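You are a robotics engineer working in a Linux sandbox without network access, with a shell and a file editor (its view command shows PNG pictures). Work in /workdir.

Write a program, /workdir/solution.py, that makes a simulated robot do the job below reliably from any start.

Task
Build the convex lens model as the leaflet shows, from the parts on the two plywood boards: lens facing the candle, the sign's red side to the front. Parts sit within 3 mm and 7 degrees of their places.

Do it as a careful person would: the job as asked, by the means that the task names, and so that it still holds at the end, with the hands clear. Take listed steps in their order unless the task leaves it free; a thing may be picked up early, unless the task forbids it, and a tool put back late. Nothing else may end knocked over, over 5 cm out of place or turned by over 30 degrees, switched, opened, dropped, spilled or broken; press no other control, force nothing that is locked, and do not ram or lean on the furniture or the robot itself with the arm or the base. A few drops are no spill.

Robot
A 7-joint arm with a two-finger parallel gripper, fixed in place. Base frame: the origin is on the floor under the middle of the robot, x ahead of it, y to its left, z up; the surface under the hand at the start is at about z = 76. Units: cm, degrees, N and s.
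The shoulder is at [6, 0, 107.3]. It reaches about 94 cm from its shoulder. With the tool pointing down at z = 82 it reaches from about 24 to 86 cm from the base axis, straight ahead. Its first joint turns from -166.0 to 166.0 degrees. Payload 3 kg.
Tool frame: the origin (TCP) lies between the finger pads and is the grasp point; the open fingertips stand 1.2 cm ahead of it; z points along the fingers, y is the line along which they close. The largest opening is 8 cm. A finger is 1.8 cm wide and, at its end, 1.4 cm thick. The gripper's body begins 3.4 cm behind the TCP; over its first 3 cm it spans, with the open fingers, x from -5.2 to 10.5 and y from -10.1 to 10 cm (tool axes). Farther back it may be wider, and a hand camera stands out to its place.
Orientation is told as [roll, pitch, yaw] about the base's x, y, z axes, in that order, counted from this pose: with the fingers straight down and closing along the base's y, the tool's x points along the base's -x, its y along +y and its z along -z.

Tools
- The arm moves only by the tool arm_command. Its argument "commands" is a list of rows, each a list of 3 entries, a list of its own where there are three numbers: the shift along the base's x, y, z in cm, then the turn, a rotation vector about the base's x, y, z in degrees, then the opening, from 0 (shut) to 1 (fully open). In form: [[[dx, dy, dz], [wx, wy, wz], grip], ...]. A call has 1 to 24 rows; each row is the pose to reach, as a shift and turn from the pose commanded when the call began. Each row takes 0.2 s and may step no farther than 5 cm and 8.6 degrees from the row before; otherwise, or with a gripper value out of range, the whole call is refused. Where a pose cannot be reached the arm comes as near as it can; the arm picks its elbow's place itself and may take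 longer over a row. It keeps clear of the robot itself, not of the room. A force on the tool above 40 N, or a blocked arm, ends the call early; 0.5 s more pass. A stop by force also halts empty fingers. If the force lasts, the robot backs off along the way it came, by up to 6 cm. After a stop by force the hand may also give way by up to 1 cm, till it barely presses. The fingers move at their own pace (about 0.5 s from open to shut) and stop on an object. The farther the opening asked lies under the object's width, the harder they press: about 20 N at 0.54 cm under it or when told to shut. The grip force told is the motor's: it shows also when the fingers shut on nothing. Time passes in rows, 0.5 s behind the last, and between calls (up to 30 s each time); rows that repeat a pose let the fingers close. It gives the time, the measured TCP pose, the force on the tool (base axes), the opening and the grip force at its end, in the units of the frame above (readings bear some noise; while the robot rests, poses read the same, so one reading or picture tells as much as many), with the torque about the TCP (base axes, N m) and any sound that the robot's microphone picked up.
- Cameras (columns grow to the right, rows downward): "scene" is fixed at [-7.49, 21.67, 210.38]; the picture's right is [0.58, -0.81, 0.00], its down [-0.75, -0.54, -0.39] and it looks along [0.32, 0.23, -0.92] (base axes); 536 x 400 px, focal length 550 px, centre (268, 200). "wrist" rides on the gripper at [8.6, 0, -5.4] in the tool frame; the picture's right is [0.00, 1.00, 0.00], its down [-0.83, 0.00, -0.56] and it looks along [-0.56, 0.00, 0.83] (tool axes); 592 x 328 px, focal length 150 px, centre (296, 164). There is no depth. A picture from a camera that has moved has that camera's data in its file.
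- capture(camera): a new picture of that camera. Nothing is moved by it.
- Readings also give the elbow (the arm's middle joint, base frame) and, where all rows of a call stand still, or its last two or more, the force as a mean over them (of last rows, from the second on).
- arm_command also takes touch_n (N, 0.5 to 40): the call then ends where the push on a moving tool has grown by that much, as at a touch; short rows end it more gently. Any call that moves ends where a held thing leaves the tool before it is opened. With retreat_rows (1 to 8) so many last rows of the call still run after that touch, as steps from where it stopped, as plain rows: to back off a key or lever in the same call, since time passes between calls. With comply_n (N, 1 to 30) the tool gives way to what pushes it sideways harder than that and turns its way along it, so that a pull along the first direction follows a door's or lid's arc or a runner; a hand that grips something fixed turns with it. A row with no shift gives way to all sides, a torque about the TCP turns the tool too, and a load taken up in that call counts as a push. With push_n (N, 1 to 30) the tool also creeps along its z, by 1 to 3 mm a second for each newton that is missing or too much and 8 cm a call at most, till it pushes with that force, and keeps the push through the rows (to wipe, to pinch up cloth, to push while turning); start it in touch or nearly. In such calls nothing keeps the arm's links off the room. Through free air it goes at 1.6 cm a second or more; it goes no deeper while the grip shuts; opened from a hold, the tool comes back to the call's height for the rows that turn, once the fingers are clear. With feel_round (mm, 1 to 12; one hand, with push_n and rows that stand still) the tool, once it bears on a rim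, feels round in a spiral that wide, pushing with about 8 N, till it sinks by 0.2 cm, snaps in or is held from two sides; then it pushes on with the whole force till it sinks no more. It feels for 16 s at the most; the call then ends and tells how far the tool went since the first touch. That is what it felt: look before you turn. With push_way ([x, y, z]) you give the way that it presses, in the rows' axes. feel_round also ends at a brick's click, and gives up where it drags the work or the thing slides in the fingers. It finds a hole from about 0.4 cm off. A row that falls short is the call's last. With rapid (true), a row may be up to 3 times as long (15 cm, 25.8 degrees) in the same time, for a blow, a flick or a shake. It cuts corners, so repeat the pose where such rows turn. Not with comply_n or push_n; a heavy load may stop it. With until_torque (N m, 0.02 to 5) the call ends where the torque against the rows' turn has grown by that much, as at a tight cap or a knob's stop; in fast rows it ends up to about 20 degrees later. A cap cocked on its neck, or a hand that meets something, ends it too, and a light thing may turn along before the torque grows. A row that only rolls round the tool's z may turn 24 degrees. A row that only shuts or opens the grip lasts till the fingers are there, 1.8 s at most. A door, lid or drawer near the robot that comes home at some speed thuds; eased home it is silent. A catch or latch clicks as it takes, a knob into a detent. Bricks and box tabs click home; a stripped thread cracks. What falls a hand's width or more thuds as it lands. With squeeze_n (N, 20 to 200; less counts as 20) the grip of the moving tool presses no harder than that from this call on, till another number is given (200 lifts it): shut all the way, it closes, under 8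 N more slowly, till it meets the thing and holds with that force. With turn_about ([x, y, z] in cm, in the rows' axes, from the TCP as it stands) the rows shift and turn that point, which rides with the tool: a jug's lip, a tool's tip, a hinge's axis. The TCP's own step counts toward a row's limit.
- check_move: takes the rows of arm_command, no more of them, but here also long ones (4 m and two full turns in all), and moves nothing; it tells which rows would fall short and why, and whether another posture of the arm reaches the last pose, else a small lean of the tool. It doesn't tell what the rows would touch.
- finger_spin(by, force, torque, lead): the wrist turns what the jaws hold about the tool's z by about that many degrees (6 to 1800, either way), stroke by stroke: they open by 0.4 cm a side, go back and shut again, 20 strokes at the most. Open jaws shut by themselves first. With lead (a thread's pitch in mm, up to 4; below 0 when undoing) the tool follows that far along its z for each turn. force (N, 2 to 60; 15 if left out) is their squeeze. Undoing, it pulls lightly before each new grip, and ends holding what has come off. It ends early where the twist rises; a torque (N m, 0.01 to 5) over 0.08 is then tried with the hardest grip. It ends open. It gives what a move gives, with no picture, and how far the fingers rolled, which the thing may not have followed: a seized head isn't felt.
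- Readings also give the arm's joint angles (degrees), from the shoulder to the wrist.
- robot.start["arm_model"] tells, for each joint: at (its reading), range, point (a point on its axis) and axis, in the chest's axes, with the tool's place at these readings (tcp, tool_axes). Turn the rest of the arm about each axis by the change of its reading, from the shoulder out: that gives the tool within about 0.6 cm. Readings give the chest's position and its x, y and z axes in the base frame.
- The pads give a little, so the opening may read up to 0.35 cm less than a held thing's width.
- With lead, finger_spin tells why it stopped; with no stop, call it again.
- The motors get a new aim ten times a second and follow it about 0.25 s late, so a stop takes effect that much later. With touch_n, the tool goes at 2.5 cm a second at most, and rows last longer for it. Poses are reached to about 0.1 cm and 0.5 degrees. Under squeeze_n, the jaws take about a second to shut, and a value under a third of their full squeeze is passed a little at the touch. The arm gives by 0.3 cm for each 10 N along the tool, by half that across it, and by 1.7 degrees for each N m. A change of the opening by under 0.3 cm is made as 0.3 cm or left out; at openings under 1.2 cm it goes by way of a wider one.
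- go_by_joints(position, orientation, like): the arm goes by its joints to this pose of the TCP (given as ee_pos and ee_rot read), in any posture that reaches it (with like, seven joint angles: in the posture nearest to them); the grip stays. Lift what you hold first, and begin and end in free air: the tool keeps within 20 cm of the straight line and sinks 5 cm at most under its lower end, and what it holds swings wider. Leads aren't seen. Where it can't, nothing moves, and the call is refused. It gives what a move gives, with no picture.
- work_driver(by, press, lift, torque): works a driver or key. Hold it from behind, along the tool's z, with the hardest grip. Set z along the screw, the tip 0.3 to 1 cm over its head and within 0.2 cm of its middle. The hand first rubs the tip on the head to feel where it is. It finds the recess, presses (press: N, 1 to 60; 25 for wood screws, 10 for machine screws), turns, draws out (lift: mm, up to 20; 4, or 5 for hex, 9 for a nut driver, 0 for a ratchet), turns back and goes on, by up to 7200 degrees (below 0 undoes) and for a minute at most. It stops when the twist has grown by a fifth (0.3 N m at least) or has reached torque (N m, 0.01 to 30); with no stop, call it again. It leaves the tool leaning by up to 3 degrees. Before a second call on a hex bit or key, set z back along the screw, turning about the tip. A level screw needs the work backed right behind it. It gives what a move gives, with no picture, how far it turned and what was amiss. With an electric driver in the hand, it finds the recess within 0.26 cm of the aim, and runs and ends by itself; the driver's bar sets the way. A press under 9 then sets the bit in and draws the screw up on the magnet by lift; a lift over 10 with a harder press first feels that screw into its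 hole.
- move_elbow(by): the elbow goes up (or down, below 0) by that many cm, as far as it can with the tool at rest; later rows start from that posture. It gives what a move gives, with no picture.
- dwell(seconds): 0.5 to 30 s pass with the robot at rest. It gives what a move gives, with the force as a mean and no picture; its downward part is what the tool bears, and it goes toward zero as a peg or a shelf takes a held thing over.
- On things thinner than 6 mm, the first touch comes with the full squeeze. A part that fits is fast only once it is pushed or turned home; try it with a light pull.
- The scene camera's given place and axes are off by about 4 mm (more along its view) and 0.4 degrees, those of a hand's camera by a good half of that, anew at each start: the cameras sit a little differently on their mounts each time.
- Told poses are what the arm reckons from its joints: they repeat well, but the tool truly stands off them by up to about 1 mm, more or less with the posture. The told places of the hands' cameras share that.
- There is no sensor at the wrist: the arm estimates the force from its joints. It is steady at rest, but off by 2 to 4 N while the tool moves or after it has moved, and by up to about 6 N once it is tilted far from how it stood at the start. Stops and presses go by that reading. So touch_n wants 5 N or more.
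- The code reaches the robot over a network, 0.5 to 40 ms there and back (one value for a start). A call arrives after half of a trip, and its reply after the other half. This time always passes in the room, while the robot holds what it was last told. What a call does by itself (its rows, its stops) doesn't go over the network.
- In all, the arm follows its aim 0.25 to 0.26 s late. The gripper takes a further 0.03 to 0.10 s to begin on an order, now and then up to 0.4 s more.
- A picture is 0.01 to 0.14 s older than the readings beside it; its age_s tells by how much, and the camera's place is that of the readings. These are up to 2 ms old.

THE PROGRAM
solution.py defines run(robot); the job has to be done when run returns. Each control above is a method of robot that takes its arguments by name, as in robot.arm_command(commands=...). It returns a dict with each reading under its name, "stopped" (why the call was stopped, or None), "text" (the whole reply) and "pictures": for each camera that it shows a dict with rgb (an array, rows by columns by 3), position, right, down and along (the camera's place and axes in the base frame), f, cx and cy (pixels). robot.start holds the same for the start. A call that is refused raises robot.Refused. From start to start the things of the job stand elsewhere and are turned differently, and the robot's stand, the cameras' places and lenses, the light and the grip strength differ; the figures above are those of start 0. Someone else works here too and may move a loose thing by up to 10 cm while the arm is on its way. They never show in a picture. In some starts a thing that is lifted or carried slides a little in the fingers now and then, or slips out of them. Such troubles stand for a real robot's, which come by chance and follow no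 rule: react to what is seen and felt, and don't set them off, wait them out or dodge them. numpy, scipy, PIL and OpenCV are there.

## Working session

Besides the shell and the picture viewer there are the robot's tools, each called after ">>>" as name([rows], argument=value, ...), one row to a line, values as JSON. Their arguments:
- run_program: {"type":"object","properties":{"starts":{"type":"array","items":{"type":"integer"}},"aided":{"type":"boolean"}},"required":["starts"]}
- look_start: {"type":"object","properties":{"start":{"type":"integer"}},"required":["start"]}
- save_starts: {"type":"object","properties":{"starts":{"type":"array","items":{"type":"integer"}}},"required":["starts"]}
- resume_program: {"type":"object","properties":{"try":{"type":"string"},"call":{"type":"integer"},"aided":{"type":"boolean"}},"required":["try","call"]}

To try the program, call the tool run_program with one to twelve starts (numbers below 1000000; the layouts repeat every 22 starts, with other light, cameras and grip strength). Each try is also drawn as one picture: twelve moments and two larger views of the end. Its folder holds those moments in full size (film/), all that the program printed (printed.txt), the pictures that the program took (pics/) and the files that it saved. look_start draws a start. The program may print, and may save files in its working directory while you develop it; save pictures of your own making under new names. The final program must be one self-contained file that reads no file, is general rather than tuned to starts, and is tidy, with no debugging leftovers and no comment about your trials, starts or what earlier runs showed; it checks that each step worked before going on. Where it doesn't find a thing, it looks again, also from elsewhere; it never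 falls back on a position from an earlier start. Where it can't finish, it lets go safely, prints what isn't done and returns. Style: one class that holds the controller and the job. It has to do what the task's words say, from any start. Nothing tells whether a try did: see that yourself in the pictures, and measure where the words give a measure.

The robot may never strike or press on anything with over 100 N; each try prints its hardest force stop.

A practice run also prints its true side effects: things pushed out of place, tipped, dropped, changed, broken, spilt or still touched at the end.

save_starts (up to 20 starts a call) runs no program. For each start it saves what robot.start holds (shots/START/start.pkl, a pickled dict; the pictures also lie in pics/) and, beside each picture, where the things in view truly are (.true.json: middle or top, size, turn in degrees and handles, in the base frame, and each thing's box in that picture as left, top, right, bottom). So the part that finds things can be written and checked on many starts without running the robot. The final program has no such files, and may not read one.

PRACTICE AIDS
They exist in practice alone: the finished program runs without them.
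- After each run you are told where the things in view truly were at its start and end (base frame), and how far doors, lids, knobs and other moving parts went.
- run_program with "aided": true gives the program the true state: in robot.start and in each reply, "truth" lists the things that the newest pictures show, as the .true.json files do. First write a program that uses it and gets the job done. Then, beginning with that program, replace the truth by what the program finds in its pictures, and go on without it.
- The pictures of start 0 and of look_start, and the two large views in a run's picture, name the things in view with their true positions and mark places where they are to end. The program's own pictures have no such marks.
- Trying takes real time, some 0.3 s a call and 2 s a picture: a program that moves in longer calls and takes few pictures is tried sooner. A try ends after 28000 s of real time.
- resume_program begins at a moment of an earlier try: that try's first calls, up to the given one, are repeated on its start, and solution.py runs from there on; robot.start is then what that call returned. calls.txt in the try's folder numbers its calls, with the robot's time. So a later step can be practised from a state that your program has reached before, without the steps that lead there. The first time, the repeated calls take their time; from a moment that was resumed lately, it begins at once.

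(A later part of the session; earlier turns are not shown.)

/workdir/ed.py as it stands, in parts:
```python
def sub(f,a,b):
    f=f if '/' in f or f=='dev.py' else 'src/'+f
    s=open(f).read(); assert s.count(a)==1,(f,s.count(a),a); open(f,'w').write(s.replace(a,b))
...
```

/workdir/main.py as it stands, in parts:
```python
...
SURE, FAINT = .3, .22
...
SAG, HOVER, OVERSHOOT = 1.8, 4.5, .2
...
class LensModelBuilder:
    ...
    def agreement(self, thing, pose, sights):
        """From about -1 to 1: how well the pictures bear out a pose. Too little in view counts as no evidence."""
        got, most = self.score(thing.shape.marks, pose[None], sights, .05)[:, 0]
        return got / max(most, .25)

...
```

```bash
cd /workdir && cat src/e_find.py src/f_survey.py
```

```text
    # ------------------------------------------------------------------ finding things in pictures

    def camera(self, view):
        return view.told if view.hand is None else view.told @ self.mount_error

    def sights(self, thing, views):
        """Each view with a map of how far its camera sees, past the hand and all known things but this one."""
        others, pairs = self.obstacles([thing])[1:], []
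        if self.held and self.held is not thing:
            others = np.concatenate([others, carry_boxes(self.tool() @ self.in_hand, self.held.shape.boxes)])
        for view in views:
            boxes = others if view.hand is None else np.concatenate([others, view.hand])
            pairs.append((view, depth_map(view, carry_boxes(invert(self.camera(view)), boxes))))
        return pairs

    def score(self, rows, poses, sights, slack):
        """The pictures' evidence for each pose, and the most that they could give."""
        return np.hstack([sum(evidence(view, depth, invert(self.camera(view)) @ poses[first:first + 4000], rows, slack)
                              for view, depth in sights) for first in range(0, max(len(poses), 1), 4000)])

    def fit(self, rows, pose, sights, play, axes=np.eye(3), reach=.4, calibrate=False):
        """Brings a thing's edges onto those in the pictures. Play: how far it may shift and turn, along these axes."""
        anchor = pose
        axes = np.kron(np.eye(2), axes)
        stiffness = np.zeros((12, 12))
        stiffness[:6, :6] = axes @ np.diag(np.power(play, -2.0)) @ axes.T
        stiffness[6:, 6:] = np.diag(np.power(MOUNT_PLAY if calibrate else np.full(6, 1e-5), -2.0))
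        for factor in (1, 1, .6, .35, .2, .1, .05, 0):
            strayed = np.concatenate([pose[:3, 3] - anchor[:3, 3], turn_between(anchor, pose),
                                      self.mount_error[:3, 3], turn_between(np.eye(4), self.mount_error)])
            strayed[6:] *= calibrate
            matrix, vector = stiffness.copy(), -stiffness @ strayed
            for view, depth in sights:
                camera = self.camera(view)
                local = invert(camera) @ pose
                offsets, pulls, weights = edge_errors(view, depth, local, rows, reach * factor)
                twists = pulls[:, 3:] - np.radians(np.cross(local[:3, 3], pulls[:, :3]))
                slopes = np.hstack([pulls[:, :3] @ camera[:3, :3].T, twists @ camera[:3, :3].T, -pulls])
                matrix += EDGE_TRUST * (slopes.T * weights) @ slopes
                vector += EDGE_TRUST * (slopes.T * weights) @ offsets
            step = np.linalg.solve(matrix, vector)
            pose = frame((turn(step[3:6]) @ pose)[:3, :3], pose[:3, 3] + step[:3])
            if calibrate:
                self.mount_error = self.mount_error @ shift(step[6:9]) @ turn(step[9:])
        return pose

    def floor(self, points):
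        """The height of the table, board, base or boss under each point."""
        heights = np.full(points.shape[:-1], self.table)
        for name in SUPPORTS:
            support = self.things[name]
            if support.pose is not None:
                local = (points - support.pose[:3, 3]) @ support.pose[:3, :2]
                heights[(np.abs(local) < support.shape.boxes[0, 3, :2]).all(-1)] = support.pose[2, 3]
        if self.base.pose is not None:
            aside = points[..., :2] - (self.base.pose @ BOSS)[:2, 3]
            heights[np.linalg.norm(aside, axis=-1) < BOSS_RADIUS] += BOSS_HEIGHT
        return heights

    def rest(self, thing, poses):
        """The poses, raised or lowered till the thing's lowest part is on what lies under it."""
        corners = carry(poses, thing.shape.corners)
        lowest = corners[..., 2].min(-1)
        low = (corners[..., 2] < lowest[..., None] + .1)[..., None]
        floor = self.floor((corners * low).sum(-2) / low.sum(-2)) if thing.name in PARTS else self.table
        return shift(0, 0, floor - lowest) @ poses

    def overlap(self, thing, poses):
        """How deep the thing's first box, which nothing else can reach into, would stand in other things."""
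        return -box_gaps(carry_boxes(poses, thing.shape.boxes[:1]), self.obstacles([thing])[1:], 0.0).min(-1)

    @staticmethod
    def distinct(shape, poses, scores, count, least=.55):
        """Which of the best poses differ from all better ones."""
        order = np.argsort(-scores)[:4000]
        arrows = shape.twins[:, :3, :3] @ (.55, 0, .83)
        axes = poses[order, :3, :3]
        spread = axes @ (arrows.T @ arrows / len(arrows)) @ axes.transpose(0, 2, 1)
        traits = np.hstack([poses[order, :3, 3] / shape.size ** .6, axes @ arrows.mean(0), 2 * spread.reshape(-1, 9)])
        kept = []
        while len(order) and len(kept) < count:
            kept.append(order[0])
            apart = np.linalg.norm(traits - traits[0], axis=1) > least
            order, traits = order[apart], traits[apart]
        return np.array(kept, int)

    def climb(self, thing, rows, poses, leaning, sights, spreads, resting=True):
        """Lets each pose climb to a better one near it."""
        for spread in spreads:
            steps = spread * self.random.normal(size=(len(poses), 24, 6))
            steps[:, 0] = 0
            steps[~leaning, :, 3:5] = 0
            axes = turn(steps[..., 3:] * 90 / thing.shape.size)[..., :3, :3] @ poses[:, None, :3, :3]
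            tries, scores = frame(axes, poses[:, None, :3, 3] + steps[..., :3]), 0
            if resting:
                tries = self.rest(thing, tries)
                scores = -2 * np.maximum(self.overlap(thing, tries) - .3, 0)
            scores += self.score(rows, tries.reshape(-1, 4, 4), sights, spread * .7)[0].reshape(len(poses), -1)
            poses = tries[np.arange(len(poses)), scores.argmax(1)]
        return poses, scores.max(1)

    def thinned(self, rows, count):
        """Some of the marks of each kind, standing for them all."""
        kept = []
        for kind in np.unique(rows[:, KIND]):
            alike = self.random.permutation(rows[rows[:, KIND] == kind])
            kept.append(alike[:int(count * SHARE[int(kind)])].copy())
            kept[-1][:, SIZE] *= len(alike) / len(kept[-1])
        return np.vstack(kept)

    def guesses(self, thing, sights, rows, middle, radius, step):
        """The best distinct poses from a grid round a place: flat ones, and ones that lean off an edge."""
        shape = thing.shape
        line = step * np.arange(-(radius // step), radius // step + 1)
        places = np.array([(x, y, 0) for x in line for y in line if np.hypot(x, y) < radius + step / 2]) + middle
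        glass = thing.name == "lens"
        turns = chain(turn(Z, np.arange(0, 360, 15.)), shape.stances[glass:])
        turns = turns[self.distinct(shape, turns, np.zeros(len(turns)), len(turns), .3)]
        groups = [chain(shift(places), turns)]
        around = rims((shape.size / 2, 0))
        downhill = -self.floor(places[:, None] + around) @ around
        edge = np.linalg.norm(downhill, axis=1) > .1
        if thing.name in PARTS and edge.any():
            leans = shift(places[edge])[:, None] @ turn(np.cross(Z, unit(downhill[edge]))[:, None],
                                                        [11, 22] if glass else [11, 22, 45, 68])
            groups.append(chain(leans, turns))
        for i, poses in enumerate(groups):
            poses = self.rest(thing, poses)
            poses = poses[np.argsort(-self.score(self.thinned(rows, 20), poses, sights, .7 * step)[0])[:4000]]
            poses = poses[self.overlap(thing, poses) < step][:2000]
            groups[i] = poses[self.distinct(shape, poses, self.score(rows, poses, sights, .5 * step)[0], 30)]
        return np.concatenate(groups), np.arange(sum(map(len, groups))) >= len(groups[0])

    def resting_poses(self, thing, sights, middle, radius):
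        """The likeliest poses of a thing that rests within a radius of a place, and whether it leans in them."""
        shape, step = thing.shape, .42 * thing.shape.size ** .6
        rows = self.thinned(shape.marks, 70)
        poses, leaning = self.guesses(thing, sights, rows, middle, radius, step)
        if not len(poses):
            return
        poses, scores = self.climb(thing, rows, poses, leaning, sights, step * np.array([.5, .3]))
        more, more_leaning = self.guesses(thing, sights, rows, poses[scores.argmax(), :3, 3], 1.1 * step, step / 2)
        poses, leaning = np.concatenate([poses, more]), np.concatenate([leaning, more_leaning])
        if thing.name in LOOSE and thing.pose is not None:
            noted = thing.pose @ shape.spins
            poses = np.concatenate([poses, noted[self.score(rows, noted, sights, .1)[0].argmax(), None]])
            leaning = np.append(leaning, self.lean(shape, thing.pose) > 7)
        poses, scores = self.climb(thing, rows, poses, leaning, sights, step * np.array([.35, .25, .15, .1]))
        for group in (np.flatnonzero(~leaning), np.flatnonzero(leaning)):
            for i in group[self.distinct(shape, poses[group], scores[group], 5)]:
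                pose = self.fit(shape.marks, poses[i], sights, LEANING_PLAY if leaning[i] else RESTING_PLAY)
                if not leaning[i] or self.lean(shape, pose) > 7:
                    yield pose, leaning[i]

    def lodged_poses(self, thing, sights, near):
        """The likeliest poses, about where a given one is, of a part that is caught in a gap or hole at any angle."""
        shape, rows = thing.shape, self.thinned(thing.shape.marks, 70)
        middle = shape.corners.mean(0)
        poses = frame(Rotation.random(4000, self.random).as_matrix(), carry(near, [middle])[0]) @ shift(-middle)
        poses = shift(.3 * self.random.normal(size=(len(poses), 3))) @ poses
        scores = self.score(rows, poses, sights, .4)[0]
        for count, spreads in ((80, (.3, .25, .2)), (25, (.2, .15, .1, .07))):
            poses = poses[self.distinct(shape, poses, scores, count)]
            poses, scores = self.climb(thing, rows, poses, np.full(len(poses), True), sights, spreads, False)
        return [self.fit(shape.marks, poses[i], sights, LEANING_PLAY) for i in self.distinct(shape, poses, scores, 4)]

    def holders(self, thing, seat):
        return [self.things[name] for name in HOLDERS.get(thing.name, ()) if seat is TARGETS[thing.name]]

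    def goal(self, thing, seat):
        """A part's pose in a seat, given how the parts that hold it there have come to stand."""
        support, offsets = self.things[seat.support], []
        for holder in self.holders(thing, seat):
            top = (0, 0, holder.shape.corners[:, 2].max(), 1)
            offsets.append((holder.pose - support.pose @ TARGETS[holder.name].place) @ top)
        return shift(np.mean(offsets or [np.zeros(4)], 0)[:3] * (1, 1, 0)) @ support.pose @ seat.place

    def parting(self, thing, seat):
        """The pose in which a part is let go in a seat."""
        return shift(0, 0, seat.fall) @ self.goal(thing, seat)

    @staticmethod
    def foot(thing, pose):
        corners = carry(pose, thing.shape.corners)
        return corners[corners[:, 2] < corners[:, 2].min() + 1].mean(0)

    def leanings(self, thing, pose, most):
        """The pose of a tall part in its slot or hole, then others in which it leans by up to so many degrees."""
        foot = self.foot(thing, pose) + .5 * Z
        ways = GRIPS[thing.kind].closings @ pose[:3, :3].T
        axes = unit(np.cross(Z, ways[np.abs(ways[:, 2]) < .5]))
        poses = chain(shift(foot), turn(axes[:, None], np.arange(1., 12)), shift(-foot), pose)
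        return np.concatenate([pose[None], poses[self.lean(thing.shape, poses) < most]])

    def seated_pose(self, thing, seat, pose, sights):
        """The best pose near this one for a part in a seat: at the bottom or stuck part way, and perhaps leaning."""
        def likeliest(poses, slack):
            got, most = self.score(thing.shape.marks, poses, sights, slack)
            return poses[(got - most * (.7 + .3 * np.abs(poses[:, 2, 3] - bottom))).argmax()]

        if thing.name in STORED:
            poses, play = self.leanings(thing, pose, 7.5), SLOT_PLAY
        else:
            poses, play = shift(pose[:3, 3]) @ turn(Z, heading(pose)) @ thing.shape.spins, POCKET_PLAY
        bottom = self.goal(thing, seat)[2, 3]
        levels = shift(0, 0, bottom - pose[2, 3] + seat.depth * np.array([0, .5, 1]))
        if thing.name in PLATES:
            one_end_up = pose @ shift([0, 0, .6, -.6], 0, 0) @ turn(Y, [-7, 7, -7, 7]) @ invert(pose)
            levels = np.concatenate([levels, levels[1] @ one_end_up])
        return likeliest(np.array([self.fit(thing.shape.marks, likeliest(level @ poses, .1), sights, play, reach=.45)
                                   for level in levels]), .05)

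    def open_seats(self, thing):
        """The seats that a part could stand in now."""
        seats = [table[thing.name] for table in (TARGETS, STORED) if thing.name in table]
        seats += SPARE_SEATS["sign"] if thing.name == "sign" else []
        return [seat for seat in seats if all(h.seat is TARGETS[h.name] for h in self.holders(thing, seat))]

    def search(self, thing, sights, middle, radius):
        """The likeliest poses of a thing near a place, best first, with their evidence."""
        def weigh(pose, doubt, seat=None):
            got, most = self.score(thing.shape.marks, pose[None], sights, .03)[:, 0]
            found.append(SimpleNamespace(pose=pose, seat=seat, got=got - doubt * most, most=most))

        found = []
        for pose, leaning in self.resting_poses(thing, sights, middle, radius):
            weigh(pose, .05 * leaning)
        for seat in self.open_seats(thing):
            goal = self.goal(thing, seat)
            if np.linalg.norm((goal[:3, 3] - middle)[:2]) < radius:
                weigh(self.seated_pose(thing, seat, goal, sights), -.05, seat)
        best = max(found, key=lambda f: f.got, default=None)
        if thing.name in LOOSE and len(sights) > 1 and best and best.got < .45 * best.most:
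            for pose in self.lodged_poses(thing, sights, best.pose):
                weigh(pose, .15)
        poses = np.reshape([f.pose for f in found], (-1, 4, 4))
        return [found[i] for i in self.distinct(thing.shape, poses, np.array([f.got for f in found]), 6)]

    @staticmethod
    def lean(shape, poses):
        """By how many degrees each pose is off the nearest way in which the thing can rest on the level."""
        return angle_between(chain(shape.stances, shape.twins)[:, 2, :3], poses[..., None, 2, :3]).min(-1)

    # ------------------------------------------------------------------ learning where everything is

    def agreement(self, thing, pose, sights):
        """From about -1 to 1: how well the pictures bear out a pose. Too little in view counts as no evidence."""
        got, most = self.score(thing.shape.marks, pose[None], sights, .05)[:, 0]
        return got / max(most, .25)

    def refuted(self, thing, view):
        """Whether a picture shows enough of a thing's noted place to tell that it isn't there."""
        got, most = self.score(thing.shape.marks, thing.pose[None], self.sights(thing, [view]), .15)[:, 0]
        return most > .35 and got < .1 * most

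    def move(self, thing, pose):
        """Notes a new pose of a thing, and so of the parts that stand in it."""
        for part in self.things.values():
            if part.seat and part.seat.support == thing.name:
                part.pose = pose @ invert(thing.pose) @ part.pose
        thing.pose = pose

    def locate(self, thing, views, middle, radius, least=SURE):
        """Searches pictures for a thing and notes its pose, if it is there. Gives the likeliest poses."""
        found = self.search(thing, self.sights(thing, views), middle, radius)
        if not found or found[0].got < least * max(found[0].most, .5 * len(views)):
            return []
        self.move(thing, found[0].pose)
        thing.seat = found[0].seat
        return found

    def measure(self, thing, views, play=None, reach=.35):
        """Corrects a thing's noted pose, within a play or else within its seat. Tells whether the thing is there."""
        sights = self.sights(thing, views)
        if play is None:
            pose, least = self.seated_pose(thing, thing.seat, thing.pose, sights), LEAST_SEEN_SEATED
        else:
            pose, least = self.fit(thing.shape.marks, thing.pose, sights, play, reach=reach), LEAST_SEEN
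        if self.agreement(thing, pose, sights) < least.get(thing.kind, SURE):
            return False
        self.move(thing, pose)
        return True

    def find_base(self):
        here = self.tool()[:3, 3]
        pictures = self.robot.start["pictures"]
        for view in (self.view(pictures["wrist"]), make_view(pictures["scene"])):
            if self.locate(self.base, [view], here, 50, .45):
                return
        bearing = np.degrees(np.arctan2(here[1], here[0]))
        for aside in bearing + np.array([0, -40, 40, -80, 80]):
            place = turn(Z, aside)[:3, 0] * 55
            if self.locate(self.base, [self.look_down(place, aside)], place, 45, .45):
                return
        raise RuntimeError("the base wasn't found")

    def facing(self):
        """The base's pose, turned about if need be so that its y points away from the robot."""
        away = self.base.pose[:3, 1] @ (self.base.pose[:3, 3] - self.shoulder) > 0
        return self.base.pose @ turn(Z, 0 if away else 180)

    def overview(self, x, y=-8):
        """A picture from high above a place near the base."""
        return self.look_down(carry(self.facing(), [(x, y, 0)])[0], heading(self.facing()) + 90)

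    def survey(self):
        """Finds the base, the boards and the leaflet from above, checks the hand camera, and finds the parts."""
        self.find_base()
        middle = self.base.pose[:3, 3]
        above = [self.overview(-18), self.overview(18)]
        if not self.locate(self.base, above, middle, 12):
            raise RuntimeError("the base wasn't found again")
        for name in FIXTURES[1:]:
            views = list(above)
            for place in ((0, 0), (-38, -5), (38, -5), None):
                if self.locate(self.things[name], views[-2:], middle, 52, LEAST_SEEN.get(name, SURE)) or place is None:
                    break
                views.append(self.overview(*place))
        for name, seat in STORED.items():
            if self.things[seat.support].pose is None:
                raise RuntimeError(f"the {seat.support} wasn't found")
            part = self.things[name]
            part.seat, part.pose = seat, self.goal(part, seat)
        self.calibrate(above)
        for name, parts in (("lens board", ["cup", "cap"]), ("screen board", ["first block", "second block"])):
            self.survey_board(self.things[name], [self.things[part] for part in parts])
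        self.headroom = 0.0

    def feel_base(self):
        """The height of the base's top, from a light touch with the fingertips."""
        self.opening = 1.5
        tool = shift(carry(self.facing(), [(-8, 0, FINGERTIP)])[0]) @ turn(Z, heading(self.facing()) + 90) @ DOWN
        self.travel(shift(0, 0, HEADROOM) @ tool)
        above = self.aim
        self.follow(self.line(above, shift(0, 0, 1.5) @ tool))
        met = self.creep(shift(0, 0, -1.5) @ tool, .1, PRESS)
        height = self.tool()[2, 3] - FINGERTIP
        self.follow(self.line(self.aim, above))
        if not met:
            raise RuntimeError("the base wasn't felt")
        return height

    def calibrate(self, above):
        """Learns how the hand camera truly sits on its mount, from a touch and views of the base from all sides."""
        views, facing = list(above), self.facing()
        for x, side in ((-5, (0, .6, 1)), (0, (-.7, 0, 1)), (5, (0, -.6, 1)), (0, (.7, 0, 1))):
            views.append(self.look_at(carry(facing, [(x, 0, 0)])[0], 19, facing[:3, :3] @ side))
        for reach, felt in ((.8, False), (.4, False), (.6, True), (.3, True)):
            if felt and reach > .5:
                self.base.pose[2, 3] = self.feel_base()
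            self.base.pose = self.fit(self.base.shape.marks, self.base.pose, self.sights(self.base, views),
                                      (2, 2, .002 if felt else 1, .05, .05, 5), reach=reach, calibrate=True)
        if self.agreement(self.base, self.base.pose, self.sights(self.base, views)) < SURE:
            raise RuntimeError("the views of the base don't agree")
        self.table = self.base.pose[2, 3] - 2 * self.base.shape.boxes[0, 3, 2]

    def survey_board(self, board, loose):
        middle = board.pose[:3, 3]
        views = [self.look_at(middle, 25, Z)]
        views.append(self.look_at(middle, 24, earlier=views))
        self.move(board, self.rest(board, board.pose))
        if not self.measure(board, views, RESTING_PLAY, .8):
            self.scout(board, middle)
        for name, seat in STORED.items():
            if seat.support == board.name:
                self.measure(self.things[name], views)
        for thing in loose:
            if not self.locate(thing, views, middle, 21, FAINT):
                self.scout(thing, middle)

    def scout(self, thing, place):
        """Looks for a thing from high up: round a place, then over the boards and the base."""
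        headroom, self.headroom, seen = self.headroom, HEADROOM, []
        try:
            for place in [place] * 2 + [self.things[name].pose[:3, 3] for name in SUPPORTS]:
                place = np.append(place[:2], self.table + 2)
                seen.append(self.look_at(place, 25, None if seen else Z, seen))
                seen.append(self.look_at(place, 22, earlier=seen))
                if self.locate(thing, seen[-2:], place, 28, FAINT):
                    return
            raise RuntimeError(f"the {thing.name} wasn't found")
        finally:
            self.headroom = headroom

    def keep_track(self, view, but=None):
        """Finds anew what a picture doesn't show where it was. Tells whether anything has moved."""
        moved = False
        for thing in (self.things[name] for name in SUPPORTS + LOOSE):
            if thing is not but and thing is not self.held and thing.seat is None and self.refuted(thing, view):
                noted = thing.pose[:3, 3]
                if self.locate(thing, [view], noted, 12, .45):
                    moved |= np.linalg.norm(thing.pose[:3, 3] - noted) > .7
        return moved

    def look_closely(self, thing, earlier, side=None):
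        middle = carry(thing.pose, thing.shape.corners).mean(0)
        return self.look_at(middle, 9 + .6 * thing.shape.size, side, earlier if side is None else (), thing)

    def find_seated(self, thing):
        """Looks from several sides at a part that should stand in its seat. Tells whether it does."""
        views, support = [], self.things[thing.seat.support]
        sides, enough = [None] * 4, 2
        if thing.seat is TARGETS["screen"]:
            sides, enough = SCREEN_SIDES @ support.pose[:3, :3].T, 4
        for side in sides:
            views.append(self.look_closely(thing, views, side))
            self.keep_track(views[-1])
            if not self.measure(support, views, SUPPORT_PLAY):
                self.scout(support, support.pose[:3, 3])
                views = []
            elif len(views) >= enough and self.measure(thing, views):
                for holder in self.holders(thing, thing.seat):
                    self.measure(holder, views, HOLDER_PLAY)
                return True
        thing.seat, thing.done = None, False
        return False

    def find(self, thing):
        """Looks at a part from near by, until views from different sides leave no doubt about how it stands."""
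        views, screen = [], self.things["screen"]
        for _ in range(8):
            if thing.seat and self.find_seated(thing):
                return
            views.append(self.look_closely(thing, views))
            self.keep_track(views[-1], thing)
            middle = thing.pose[:3, 3]
            if len(views) > 1 and screen.seat and np.linalg.norm(screen.pose[:3, 3] - middle) < 20:
                self.measure(screen, views)
            found = self.locate(thing, views, middle, 2.5) if len(views) > 1 else []
            if not found or self.agreement(thing, thing.pose, self.sights(thing, views[-1:])) < FAINT:
                views = views[-1:]
                if not self.locate(thing, views, middle, 12):
                    self.scout(thing, middle)
                    views = []
            elif len(found) == 1 or len(views) > 3 or found[0].got - found[1].got > .25 * found[0].got ** .5:
                if thing.seat is None:
                    return
        raise RuntimeError(f"the {thing.name} wasn't made out")
```

```bash
cd /workdir && cat src/g_plan.py src/h_handle.py src/i_job.py
```

```text
    # ------------------------------------------------------------------ choosing grips

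    @staticmethod
    def width(thing, grips):
        """How wide a part is between the pads."""
        if thing.kind == "cup":
            askew = np.arcsin(np.minimum(np.abs(grips[..., 2, 1]), .9))
            return (CUP_WIDTH - CUP_TAPER * grips[..., 2, 3]) / np.cos(askew) + 1.8 * np.tan(askew)
        return 2 * np.abs(carry(invert(grips), thing.shape.corners)[..., 1]).max(-1)

    def effort(self, thing, poses, grips):
        """What it costs to take or leave a part at these poses by these grips: infinite where there is no room."""
        size = (poses @ grips).shape[:-2]
        tools = (poses @ grips).reshape(-1, 4, 4)
        openings = np.broadcast_to(self.width(thing, grips) + SPARE_OPENING, size).ravel()
        slant = angle_between(tools[:, :3, 2], -Z)
        low_camera = np.maximum(LEAST_CAMERA_HEIGHT - tools[:, 2, :3] @ self.mount[:3, 3], 0)
        costs = np.where((slant < 62) & (np.abs(tools[:, 2, 1]) < .45), slant / 90 + .7 * low_camera, np.inf)
        obstacles, daring = self.obstacles([thing]), min(.04 * thing.failures, .15)
        for lift, back in ((0, 0), (HOVER, 0), (0, STANDOFF / 2), (0, STANDOFF)):
            left = np.flatnonzero(np.isfinite(costs))
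            for some in np.array_split(left, len(left) // 5000 + 1):
                at = shift(0, 0, lift) @ tools[some] @ shift(0, 0, -back)
                gaps = self.clearance(at, openings[some], obstacles, .5)
                tightness = np.where(gaps > -daring, .5 - gaps - 40 * np.minimum(gaps, 0), np.inf)
                costs[some] += self.posture(at).strain / 4 + tightness
        return costs.reshape(size)

    def efforts(self, thing, poses):
        """For each pose of a part and each of its grips: the least effort, and which twin of the pose gives it."""
        costs = self.effort(thing, (poses[:, None] @ thing.shape.twins)[:, :, None], GRIPS[thing.kind].poses)
        return costs.min(1) + GRIPS[thing.kind].costs, costs.argmin(1)

    def rough_grip(self, thing):
        """A grip that isn't square to the part, for getting it out of a tight place; None if there is none."""
        heights, offsets = ROUGH_GRIPS[thing.kind]
        tools = chain(shift(carry(thing.pose, np.outer(heights, Z))), turn(Z, np.arange(0, 360, 6.)),
                      turn(Y, np.arange(-55, 56, 5.)), turn(X, np.arange(-25, 26, 5.)), DOWN)
        askew = angle_between((tools[:, :3, 1] @ thing.pose[:3, :3])[:, None], GRIPS[thing.kind].closings).min(1)
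        grips, offsets = chain(invert(thing.pose), tools[askew < 40], offsets), chain(offsets)
        costs = (askew[askew < 40, None] / 15 + np.linalg.norm(offsets[:, :3, 3], axis=1) ** 2).ravel()
        fitting = (self.width(thing, grips) < MAX_OPENING - .8) & clears(grips, thing.shape)
        grips = grips[fitting]
        costs = costs[fitting] + self.effort(thing, thing.pose, grips)
        return grips[costs.argmin()] if np.isfinite(costs.min()) else None

    def waystations(self, thing):
        """Poses in which a part can be set down clear of all else: upright, or lying as it does now."""
        places = np.array([(self.things[name].pose @ (x, y, 0, 1))[:3] for name in SPOTS for x, y in SPOTS[name]])
        stances, twins = thing.shape.stances, thing.shape.twins
        present = (chain(stances, twins)[:, 2, :3] @ thing.pose[2, :3]).argmax() // len(twins)
        turns = chain(turn(Z, np.arange(0, 360, 30.)), stances[sorted({0, 1, present})])
        turns = turns[self.distinct(thing.shape, turns, np.zeros(len(turns)), len(turns), .2)]
        poses = self.rest(thing, chain(shift(places), turns))
        others = self.obstacles([thing] + [self.things[name] for name in SUPPORTS])[1:]
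        return poses[box_gaps(carry_boxes(poses, thing.shape.boxes), others, 2).min(-1) > 1.5]

    def plan(self, thing, seat, shunned=None):
        """The next grip on a part, and where that takes it: to the seat, else to a place for gripping it anew.

        With places to shun, the part is set down far from them in any case. Gives None if there is no way.
        """
        grips, goal = GRIPS[thing.kind], self.goal(thing, seat)
        if len(thing.shape.twins) > 4:
            up = thing.pose[2, :3]
            thing.pose = thing.pose @ turn(Z, np.degrees(np.arctan2(up[1], up[0])))
        # The closing fingers can tip a plate to any lean that its slot allows.
        starts = self.leanings(thing, thing.pose, 4.5) if thing.name in PLATES and thing.seat else thing.pose[None]
        costs, twins = self.efforts(thing, np.concatenate([starts, goal[None]]))
        takes, leave = costs[:-1] + angle_between(starts[:, None, :3, 2], thing.pose[:3, 2]) / 8, costs[-1]
        take = takes.min(0) + .3 * thing.failures * self.random.random(len(leave))

        def grip(index):
            start = takes[:, index].argmin()
            return invert(thing.pose) @ starts[start] @ thing.shape.twins[twins[start, index]] @ grips.poses[index]

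        direct = take + leave if shunned is None else np.full(1, np.inf)
        if direct.min() < 4:
            return SimpleNamespace(grip=grip(direct.argmin()), seat=seat, pose=goal)

        seats = SPARE_SEATS.get(thing.name)
        stations = np.array([self.parting(thing, spare) for spare in seats]) if seats else self.waystations(thing)
        there, station_twins = self.efforts(thing, stations)
        # A squat part may be set down a little askew, and tips onto its face as the fingers open.
        skews = np.arange(-TIPPING.get(thing.kind, 0), TIPPING.get(thing.kind, 0) + 1)
        beside = np.clip(np.arange(len(take))[:, None] + skews, 0, len(take) - 1)
        alike = grips.rows[beside] == grips.rows[:, None]
        arrivals = there[:, beside] + np.where(alike, np.abs(skews) / (1 + skews.max()), np.inf)
        arrive = arrivals.min(-1)
        onward = (there + leave).min(1)
        onward = np.minimum(onward, REGRIP + (there + (arrive + onward[:, None]).min(0)).min(1))
        if shunned is not None:
            near = np.linalg.norm(stations[:, None, :2, 3] - shunned[:, :2], axis=-1).min(1) < ELBOW_ROOM
            onward = np.where(near, np.inf, np.minimum(onward, 10 + there.min(1)))
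        total = take + arrive + onward[:, None] + REGRIP
        if direct.min() < total.min():
            return SimpleNamespace(grip=grip(direct.argmin()), seat=seat, pose=goal)
        if np.isinf(total.min()):
            rough = self.rough_grip(thing) if np.isfinite(onward.min()) and thing.name in LOOSE else None
            station = None if rough is None else self.parking(thing, rough, stations, onward)
            return None if station is None else SimpleNamespace(grip=rough, seat=None, pose=station)
        station, first = np.unravel_index(total.argmin(), total.shape)
        level = beside[first, arrivals[station, first].argmin()]
        tool = stations[station] @ thing.shape.twins[station_twins[station, level]] @ grips.poses[level]
        return SimpleNamespace(grip=grip(first), seat=seats and seats[station],
                               pose=self.rest(thing, tool @ invert(grip(first))))

    def parking(self, thing, grip, stations, costs=0):
        """The best pose among these stations in which to leave a part that is held by this grip; None if none does."""
        poses = stations[:, None] @ thing.shape.spins
        costs = (self.effort(thing, poses, grip) + np.reshape(costs, (-1, 1))
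                 + angle_between(poses[..., 2, :3], thing.pose[2, :3]) / 10)
        return poses.reshape(-1, 4, 4)[costs.argmin()] if np.isfinite(costs.min()) else None

    def hindrance(self, thing, seat):
        """The loose part that keeps the hand from this part or from its seat."""
        others = [self.things[name] for name in LOOSE if name != thing.name and self.things[name].seat is None]
        for other in sorted(others, key=lambda t: np.linalg.norm(t.pose[:3, 3] - thing.pose[:3, 3])):
            noted, other.pose = other.pose, None
            way = self.plan(thing, seat)
            other.pose = noted
            if way:
                return other
        raise RuntimeError(f"no grip takes the {thing.name} to its place")

    # ------------------------------------------------------------------ handling parts

    def squared(self, thing, in_hand, pivot):
        """A part's pose in the hand, turned about a point till the part lies flat against the pads."""
        ways = GRIPS[thing.kind].closings @ in_hand[:3, :3].T
        way = ways[ways[:, 1].argmax()]
        return shift(pivot) @ turn(unit(np.cross(way, Y)), angle_between(way, Y)) @ shift(-pivot) @ in_hand

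    def pick(self, thing, grip):
        """Takes hold of a part by a grip."""
        self.opening = self.width(thing, grip) + SPARE_OPENING
        self.travel(thing.pose @ grip @ shift(0, 0, -STANDOFF))
        views = [self.look()]
        if self.keep_track(views[0]):
            raise RuntimeError(f"things have moved round the {thing.name}")
        level = (thing.name in LOOSE or thing.seat is None) and self.lean(thing.shape, thing.pose) < 7
        noted, play = thing.pose, LEVEL_PLAY if level else PROPPED_PLAY
        self.measure(thing, views, play)
        tool = thing.pose @ grip
        self.follow(self.line(self.aim, tool @ shift(0, 0, -STANDOFF)))
        if self.creep(tool):
            self.draw_back()
            raise RuntimeError(f"the fingers didn't get round the {thing.name}")
        thing.pose = noted
        self.measure(thing, views + [self.look()], play)
        self.held, in_hand = thing, invert(self.tool()) @ thing.pose
        self.gripped = self.squared(thing, in_hand, in_hand[:3, 3] * Y)
        self.gripped[1, 3] = 0
        self.in_hand = self.gripped
        width = self.width(thing, invert(self.in_hand))
        self.clench = width - CUP_GIVE if thing.kind == "cup" else 0.0
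        self.command(self.aim[None], hold=4, squeeze_n=SQUEEZE)
        self.command(self.aim[None], hold=2)
        if not self.holding() or not .85 * width - .1 < self.reading["width"] < width + .25:
            self.release()
            raise RuntimeError(f"the fingers didn't close on the {thing.name} as they should")
        self.opening, self.felt, thing.seat, thing.done = self.reading["width"], False, None, False

    def holding(self):
        return self.reading["width"] > .1 and self.reading["grasp_force"] > 1

    def release(self):
        """Opens a little and draws the fingers back."""
        thing, self.held = self.held, None
        thing.pose = self.tool() @ self.in_hand
        self.opening = max(self.reading["width"], self.width(thing, invert(self.in_hand))) + SPARE_OPENING
        self.command(self.aim[None], hold=5)
        self.draw_back()

    def measure_held(self, view):
        """Corrects the pose of the held part in the hand."""
        thing, tool = self.held, self.tool()
        if not self.holding():
            raise RuntimeError(f"the {thing.name} slipped out")
        pose = self.fit(thing.shape.marks, tool @ self.gripped, self.sights(thing, [view]), HELD_PLAY, tool[:3, :3], .3)
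        self.in_hand = self.squared(thing, invert(tool) @ pose, carry(invert(tool), [self.foot(thing, pose)])[0])

    def come_down(self, tool):
        """Brings the held part, ever more slowly, to a little above a pose. Tells whether it met something."""
        return self.creep(shift(0, 0, SAG + .4) @ tool) or self.creep(shift(0, 0, .5) @ tool, .2, PRESS)

    def lower(self, tool):
        """Lowers the held part till it bears. Gives how far above the aimed-at pose it stays."""
        way = tool[2, 3] - self.tool()[2, 3] - OVERSHOOT
        self.creep(shift(0, 0, way) @ self.aim, .1, PRESS)
        return self.tool()[2, 3] - tool[2, 3]

    def ease(self):
        """Takes the arm's push off a part that bears on something."""
        self.command((shift(0, 0, max(self.tool()[2, 3] - self.aim[2, 3], 0)) @ self.aim)[None], hold=1)

    def wedge(self):
        """Turns the held screen a little, till it bears on opposite walls of its two slots and so can't lean."""
        seated, middle = self.aim, (self.aim @ self.in_hand)[:3, 3]
        turned = shift(middle) @ turn(Z, self.random.choice((-WEDGING, WEDGING))) @ shift(-middle) @ seated
        self.creep(shift(0, 0, .2) @ seated, .1)
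        self.command(self.line(self.aim, shift(0, 0, .2) @ turned, 1, .5), hold=2)
        self.creep(turned, .1)

    def touch_down(self, thing, pose):
        """Lowers the held part onto a flat spot. Gives by how much it hangs lower in the hand than noted."""
        self.travel(shift(0, 0, HOVER) @ pose @ invert(self.in_hand))
        self.measure_held(self.look())
        tool = self.rest(thing, self.tool() @ self.in_hand) @ invert(self.in_hand)
        self.come_down(tool)
        sag = self.lower(tool)
        self.ease()
        self.gripped = self.in_hand = shift(-sag * self.tool()[2, :3]) @ self.in_hand
        self.felt = True
        return sag

    def set_down(self, thing, pose):
        self.touch_down(thing, pose)
        self.release()

    def lift(self, thing):
        if self.creep(shift(0, 0, HOVER) @ self.aim, .3, 15):
            raise RuntimeError(f"the {thing.name} didn't come up")

    def draw_out(self, thing, seat):
        """Lifts the held part out of a seat; as upright as the arm can, for one that leans may jam in it."""
        support, pose = self.things[seat.support], self.aim @ self.in_hand
        if abs(pose[2, 2]) > .9:
            foot, axis = self.foot(thing, pose) + .5 * Z, pose[:3, 2] * np.sign(pose[2, 2])
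            turns = turn(unit(np.cross(axis, Z)), np.linspace(angle_between(axis, Z), 0, 5))
            tools = shift(foot) @ turns @ shift(-foot) @ self.aim
            self.creep(tools[(self.posture(shift(0, 0, HOVER) @ tools).strain + np.arange(5) / 2).argmin()], .1)
        seated = self.aim
        self.lift(thing)
        view = self.look()
        sights = self.sights(support, [view])
        hanging = self.fit(support.shape.marks, shift(0, 0, HOVER) @ support.pose, sights, LEANING_PLAY, reach=1)
        if (hanging[2, 3] > support.pose[2, 3] + HOVER / 2
                and self.agreement(support, hanging, sights) > max(self.agreement(support, support.pose, sights), SURE)):
            self.creep(seated, .2)
            self.leave(thing, seat)
            raise RuntimeError(f"the {support.name} came up with the {thing.name}")
        self.measure_held(view)

    def leave(self, thing, seat):
        """Lets go of a part that is down in its seat."""
        self.ease()
        if seat is TARGETS["screen"]:
            self.wedge()
        self.release()
        thing.seat = seat

    def straighten(self, thing, seat):
        """Sets the held part upright and to the middle of its seat, without drawing it out."""
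        tools = self.goal(thing, seat) @ thing.shape.twins @ invert(self.in_hand)
        tool = tools[np.linalg.norm(turn_between(self.aim, tools), axis=1).argmin()]
        self.creep(shift(0, 0, .2) @ self.aim, .1)
        self.settle(shift(0, 0, .2) @ tool)
        self.lower(tool)
        self.leave(thing, seat)

    def insert(self, thing, seat):
        """Sets the held part into a seat. Where it bears on the rim, it is tried again a little aside."""
        def tool(height):
            return shift(0, 0, height) @ self.parting(thing, seat) @ twin @ invert(self.in_hand)

        def sight():
            view = self.look()
            self.measure_held(view)
            if not self.measure(support, [view], SUPPORT_PLAY):
                if self.keep_track(view):
                    raise RuntimeError(f"things have moved round the {support.name}")
                if self.refuted(support, view):
                    self.scout(support, support.pose[:3, 3])
                    raise RuntimeError(f"the {support.name} has moved")
            for holder in holders:
                if not self.measure(holder, [view], HOLDER_PLAY) and self.refuted(holder, view):
                    holder.done = False
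                    raise RuntimeError(f"the {holder.name} has left its place")

        support, holders, twins = self.things[seat.support], self.holders(thing, seat), thing.shape.twins
        tools = self.parting(thing, seat) @ twins @ invert(self.in_hand)
        costs = self.effort(thing, self.parting(thing, seat) @ twins, invert(self.in_hand))
        twin = twins[(np.minimum(costs, 50) + np.minimum(self.posture(tools).strain, 50)
                      + angle_between(tools[:, :3, 2], -Z) / 1000).argmin()]
        self.travel(tool(HOVER))
        sight()
        if self.come_down(tool(seat.depth)):
            raise RuntimeError(f"the {thing.name} has slid in the fingers")
        across = unit(self.aim[:3, 1] * (1, 1, 0))
        # A part that has slid down seems to bear on the rim when it is in; nudging it then would upset loose holders.
        for nudge in NUDGES[:6 if self.felt else 2] if holders else NUDGES:
            sight()
            self.settle(shift(nudge @ np.array([np.cross(across, Z), across])) @ tool(seat.depth + .2))
            left = self.lower(tool(0))
            if left < (.45 * seat.depth if self.felt else seat.depth - .25):
                self.leave(thing, seat)
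                return
            self.creep(shift(0, 0, .5) @ self.tool())
            if left > seat.depth + .2:
                break
        self.settle(tool(left + .5))
        raise RuntimeError(f"the {thing.name} doesn't go into its place")

    def recover(self, thing):
        """After a mishap: finds a part that slipped out, or feels how one hangs that is still held and puts it down."""
        self.command(self.aim[None], hold=3)
        if not self.holding():
            self.held, self.opening, thing.pose = None, 2.0, self.rest(thing, self.tool() @ self.in_hand)
            self.scout(thing, thing.pose[:3, 3])
            return
        self.lift(thing)
        thing.pose = self.tool() @ self.in_hand
        station = self.parking(thing, invert(self.in_hand), self.waystations(thing))
        if station is None:
            raise RuntimeError(f"there is no room to put the {thing.name} down")
        if thing.name in LOOSE:
            self.set_down(thing, station)
            return
        felt, holders = self.felt, self.holders(thing, self.destination)
        slid = self.touch_down(thing, station) > .2
        self.lift(thing)
        if (felt and not slid) or not all(holder.done for holder in holders):
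            for holder in holders:
                holder.done = False
            seats = SPARE_SEATS[thing.name]
            poses = np.array([self.parting(thing, seat) for seat in seats])[:, None] @ thing.shape.twins
            self.destination = seats[self.effort(thing, poses, invert(self.in_hand)).min(1).argmin()]
        self.insert(thing, self.destination)

    # ------------------------------------------------------------------ the job

    def misplacement(self, thing):
        """How far a part is noted to be from its place on the base, in cm and degrees."""
        errors = invert(self.base.pose @ TARGETS[thing.name].place) @ thing.pose @ thing.shape.twins
        angles = (angle_between(errors[:, :3, 2], Z) if len(errors) > 4
                  else np.linalg.norm(turn_between(np.eye(4), errors), axis=-1))
        return np.linalg.norm(errors[0, :3, 3]), angles.min()

    def sits_well(self, thing, limit=WELL_SEATED, degrees=5.7):
        """Whether a part is noted to be in its place. The more often it was tried, the less is asked."""
        if thing.seat is not TARGETS[thing.name]:
            return False
        distance, angle = self.misplacement(thing)
        return distance < min(limit + .01 * thing.failures, .28) and angle < min(degrees + .3 * thing.failures, 6.8)

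    def bring(self, thing, seat):
        """Takes a part one grip nearer to a seat, or moves aside what is in its way."""
        moved, way = thing, self.plan(thing, seat)
        if way is None:
            moved = self.hindrance(thing, seat)
            self.find(moved)
            way = self.plan(moved, TARGETS[moved.name], np.stack([thing.pose, self.goal(thing, seat)])[:, :3, 3])
        if way is None:
            raise RuntimeError(f"the {moved.name} is in the way")
        self.checked, self.destination = False, way.seat
        source = moved.seat
        sunk = source is way.seat is TARGETS["screen"] and moved.pose[2, 3] < way.pose[2, 3] + .15
        self.pick(moved, way.grip)
        if sunk:
            self.straighten(moved, way.seat)
            return
        if source:
            self.draw_out(moved, source)
        else:
            self.lift(moved)
            self.measure_held(self.look())
        if way.seat is None:
            self.set_down(moved, way.pose)
        else:
            self.insert(moved, way.seat)

    def advance(self, thing):
        """Finds a part and, unless it sits well in its place, does the next thing that gets it there."""
        target = TARGETS[thing.name]
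        rider = next((self.things[name] for name in HOLDERS if thing.name in HOLDERS[name]), None)
        ridden = rider is not None and rider.seat is TARGETS[rider.name]
        self.find(thing)
        bare_cup = thing.kind == "cup" and not ridden
        thing.done = self.sits_well(thing, WELL_CENTRED, 2.5) if bare_cup else self.sits_well(thing)
        if thing.done:
            return
        thing.failures += thing.seat is target
        for holder in self.holders(thing, thing.seat):
            if not self.sits_well(holder, WELL_CENTRED + .04):
                holder.done = False
                return
        if ridden and self.find_seated(rider):
            self.bring(rider, STORED[rider.name])
        else:
            self.bring(thing, target)

    def check_model(self):
        """Looks the whole model over, and marks the parts that need a closer look."""
        facing, views = self.facing(), []
        for x, side in ((-10, (.5, -.6, 1)), (-10, (.5, .6, 1)), (6, (-.3, .6, 1)), (6, (0, -.7, 1))):
            views.append(self.look_at(carry(facing, [(x, 0, 3)])[0], 17, facing[:3, :3] @ side))
        self.measure(self.base, views, SUPPORT_PLAY)
        for thing in (self.things[name] for name in PARTS):
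            thing.done = self.measure(thing, views) and self.sits_well(thing, WELL_SEATED + .02)
        self.checked = True

    def assemble(self):
        """Works on the first part of the leaflet that isn't in its place, till all are and a last check agrees."""
        for _ in range(MOST_STEPS):
            thing = next((self.things[name] for name in PARTS if not self.things[name].done), None)
            if thing is None and self.checked:
                return
            if thing is None:
                self.attempt(self.check_model)
            elif thing.failures > MOST_FAILURES:
                raise RuntimeError(f"the {thing.name} couldn't be set in its place")
            elif not (self.attempt(self.recover, self.held) if self.held else self.attempt(self.advance, thing)):
                thing.failures += 1

    def let_go(self):
        """Leaves the hand empty and well above the work."""
        if self.held:
            self.attempt(self.recover, self.held)
        if self.held:
            self.creep(shift(0, 0, self.table - self.aim[2, 3]) @ self.aim, .3, PRESS)
            self.release()
        if self.base.pose is not None:
            self.overview(0, -18)

    @staticmethod
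    def attempt(step, *arguments):
        """Carries out a step and tells whether it went through. What went wrong is printed."""
        try:
            step(*arguments)
        except Exception as trouble:
            print(f"Trouble: {trouble}")
            return False
        return True

    def build(self):
        if any(self.attempt(self.survey) for _ in range(3)):
            self.attempt(self.assemble)
        self.attempt(self.let_go)
        missing = [name for name in PARTS if not self.things[name].done]
        print("Not in place: " + ", ".join(missing) if missing else "The model is built.")


def run(robot):
    LensModelBuilder(robot).build()
```

```bash
cd /workdir && python - <<'E'
from ed import *
sub('src/h_handle.py','''        if (hanging[2, 3] > support.pose[2, 3] + HOVER / 2
                and self.agreement(support, hanging, sights) > max(self.agreement(support, support.pose, sights), SURE)):
''','''        if self.agreement(support, hanging, sights) > max(self.agreement(support, support.pose, sights), FAINT):
''')
E
./build.sh; awk 'length>120' main.py; echo '{}' > hooks.json; python -c "import main"; python -m pyflakes main.py 2>&1 | head; cat solution.py; cat verdict.py | head -60
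```

```text
python3.13: No module named pyflakes
import sys; sys.path.insert(0,'/workdir')
from dev import run
import pickle,glob,re,sys,numpy as np
from dev import *
for d in sorted(sum([glob.glob(f'runs/{r}_*') for r in sys.argv[1:]],[]),key=lambda d:(d[:8],int(d.split('start')[1]))):
    T=pickle.load(open(d+'/truths.pkl','rb')); S=pickle.load(open(d+'/shots.pkl','rb')); L=open(d+'/log.txt').read()
    P=S[-1]['poses']; B=P['base']; tr=[x for c,t in T[-5:] for x in t or []]
    tb=[x for x in tr if x['name']=='lens model base']
    if not tb: print(d,'no truth'); continue
    o=np.array(tb[-1]['centre'])+(0,0,.6); out=[]
    for n in PARTS:
        k='block' if 'block' in n else n; g=TARGETS[n].place[:3,3]+(0,0,3.8*(n=='cup'))
        c=[((np.array(x['centre'])-o)@B[:3,:3]-g,x) for x in tr if x['name']==TRUE[k]]
        if not c: out.append(n[:3]+'?'); continue
        e,x=min(c[::-1],key=lambda a:round(np.linalg.norm(a[0]),0)); t=x['tilt']%90; t=min(t,90-t)
        y=(x['yaw']-heading(B)+45)%90-45 if k in('block','screen','sign','cup') else 0
        if np.linalg.norm(e)>.195 or t>3 or abs(y)>3: out.append(f"{n[:3]} {np.linalg.norm(e)*10:.1f}mm t{t} y{y:.0f}")
    ins=''.join(w[0]+w[1]+' ' for w in re.findall(r'INSPECT (\w+).*? False',L))
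    print(d[5:],re.search(r'(\d+) END cpu (\d+)',L).groups(),'L',L.count('LOWER'),'|',', '.join(out),'| redo',ins,'|',[t[:34] for t in re.findall(r'TROUBLE (.*)',L)][:4],'NOT DONE'*('NOT DONE' in L),'ERROR'*('Traceback' in L))
```

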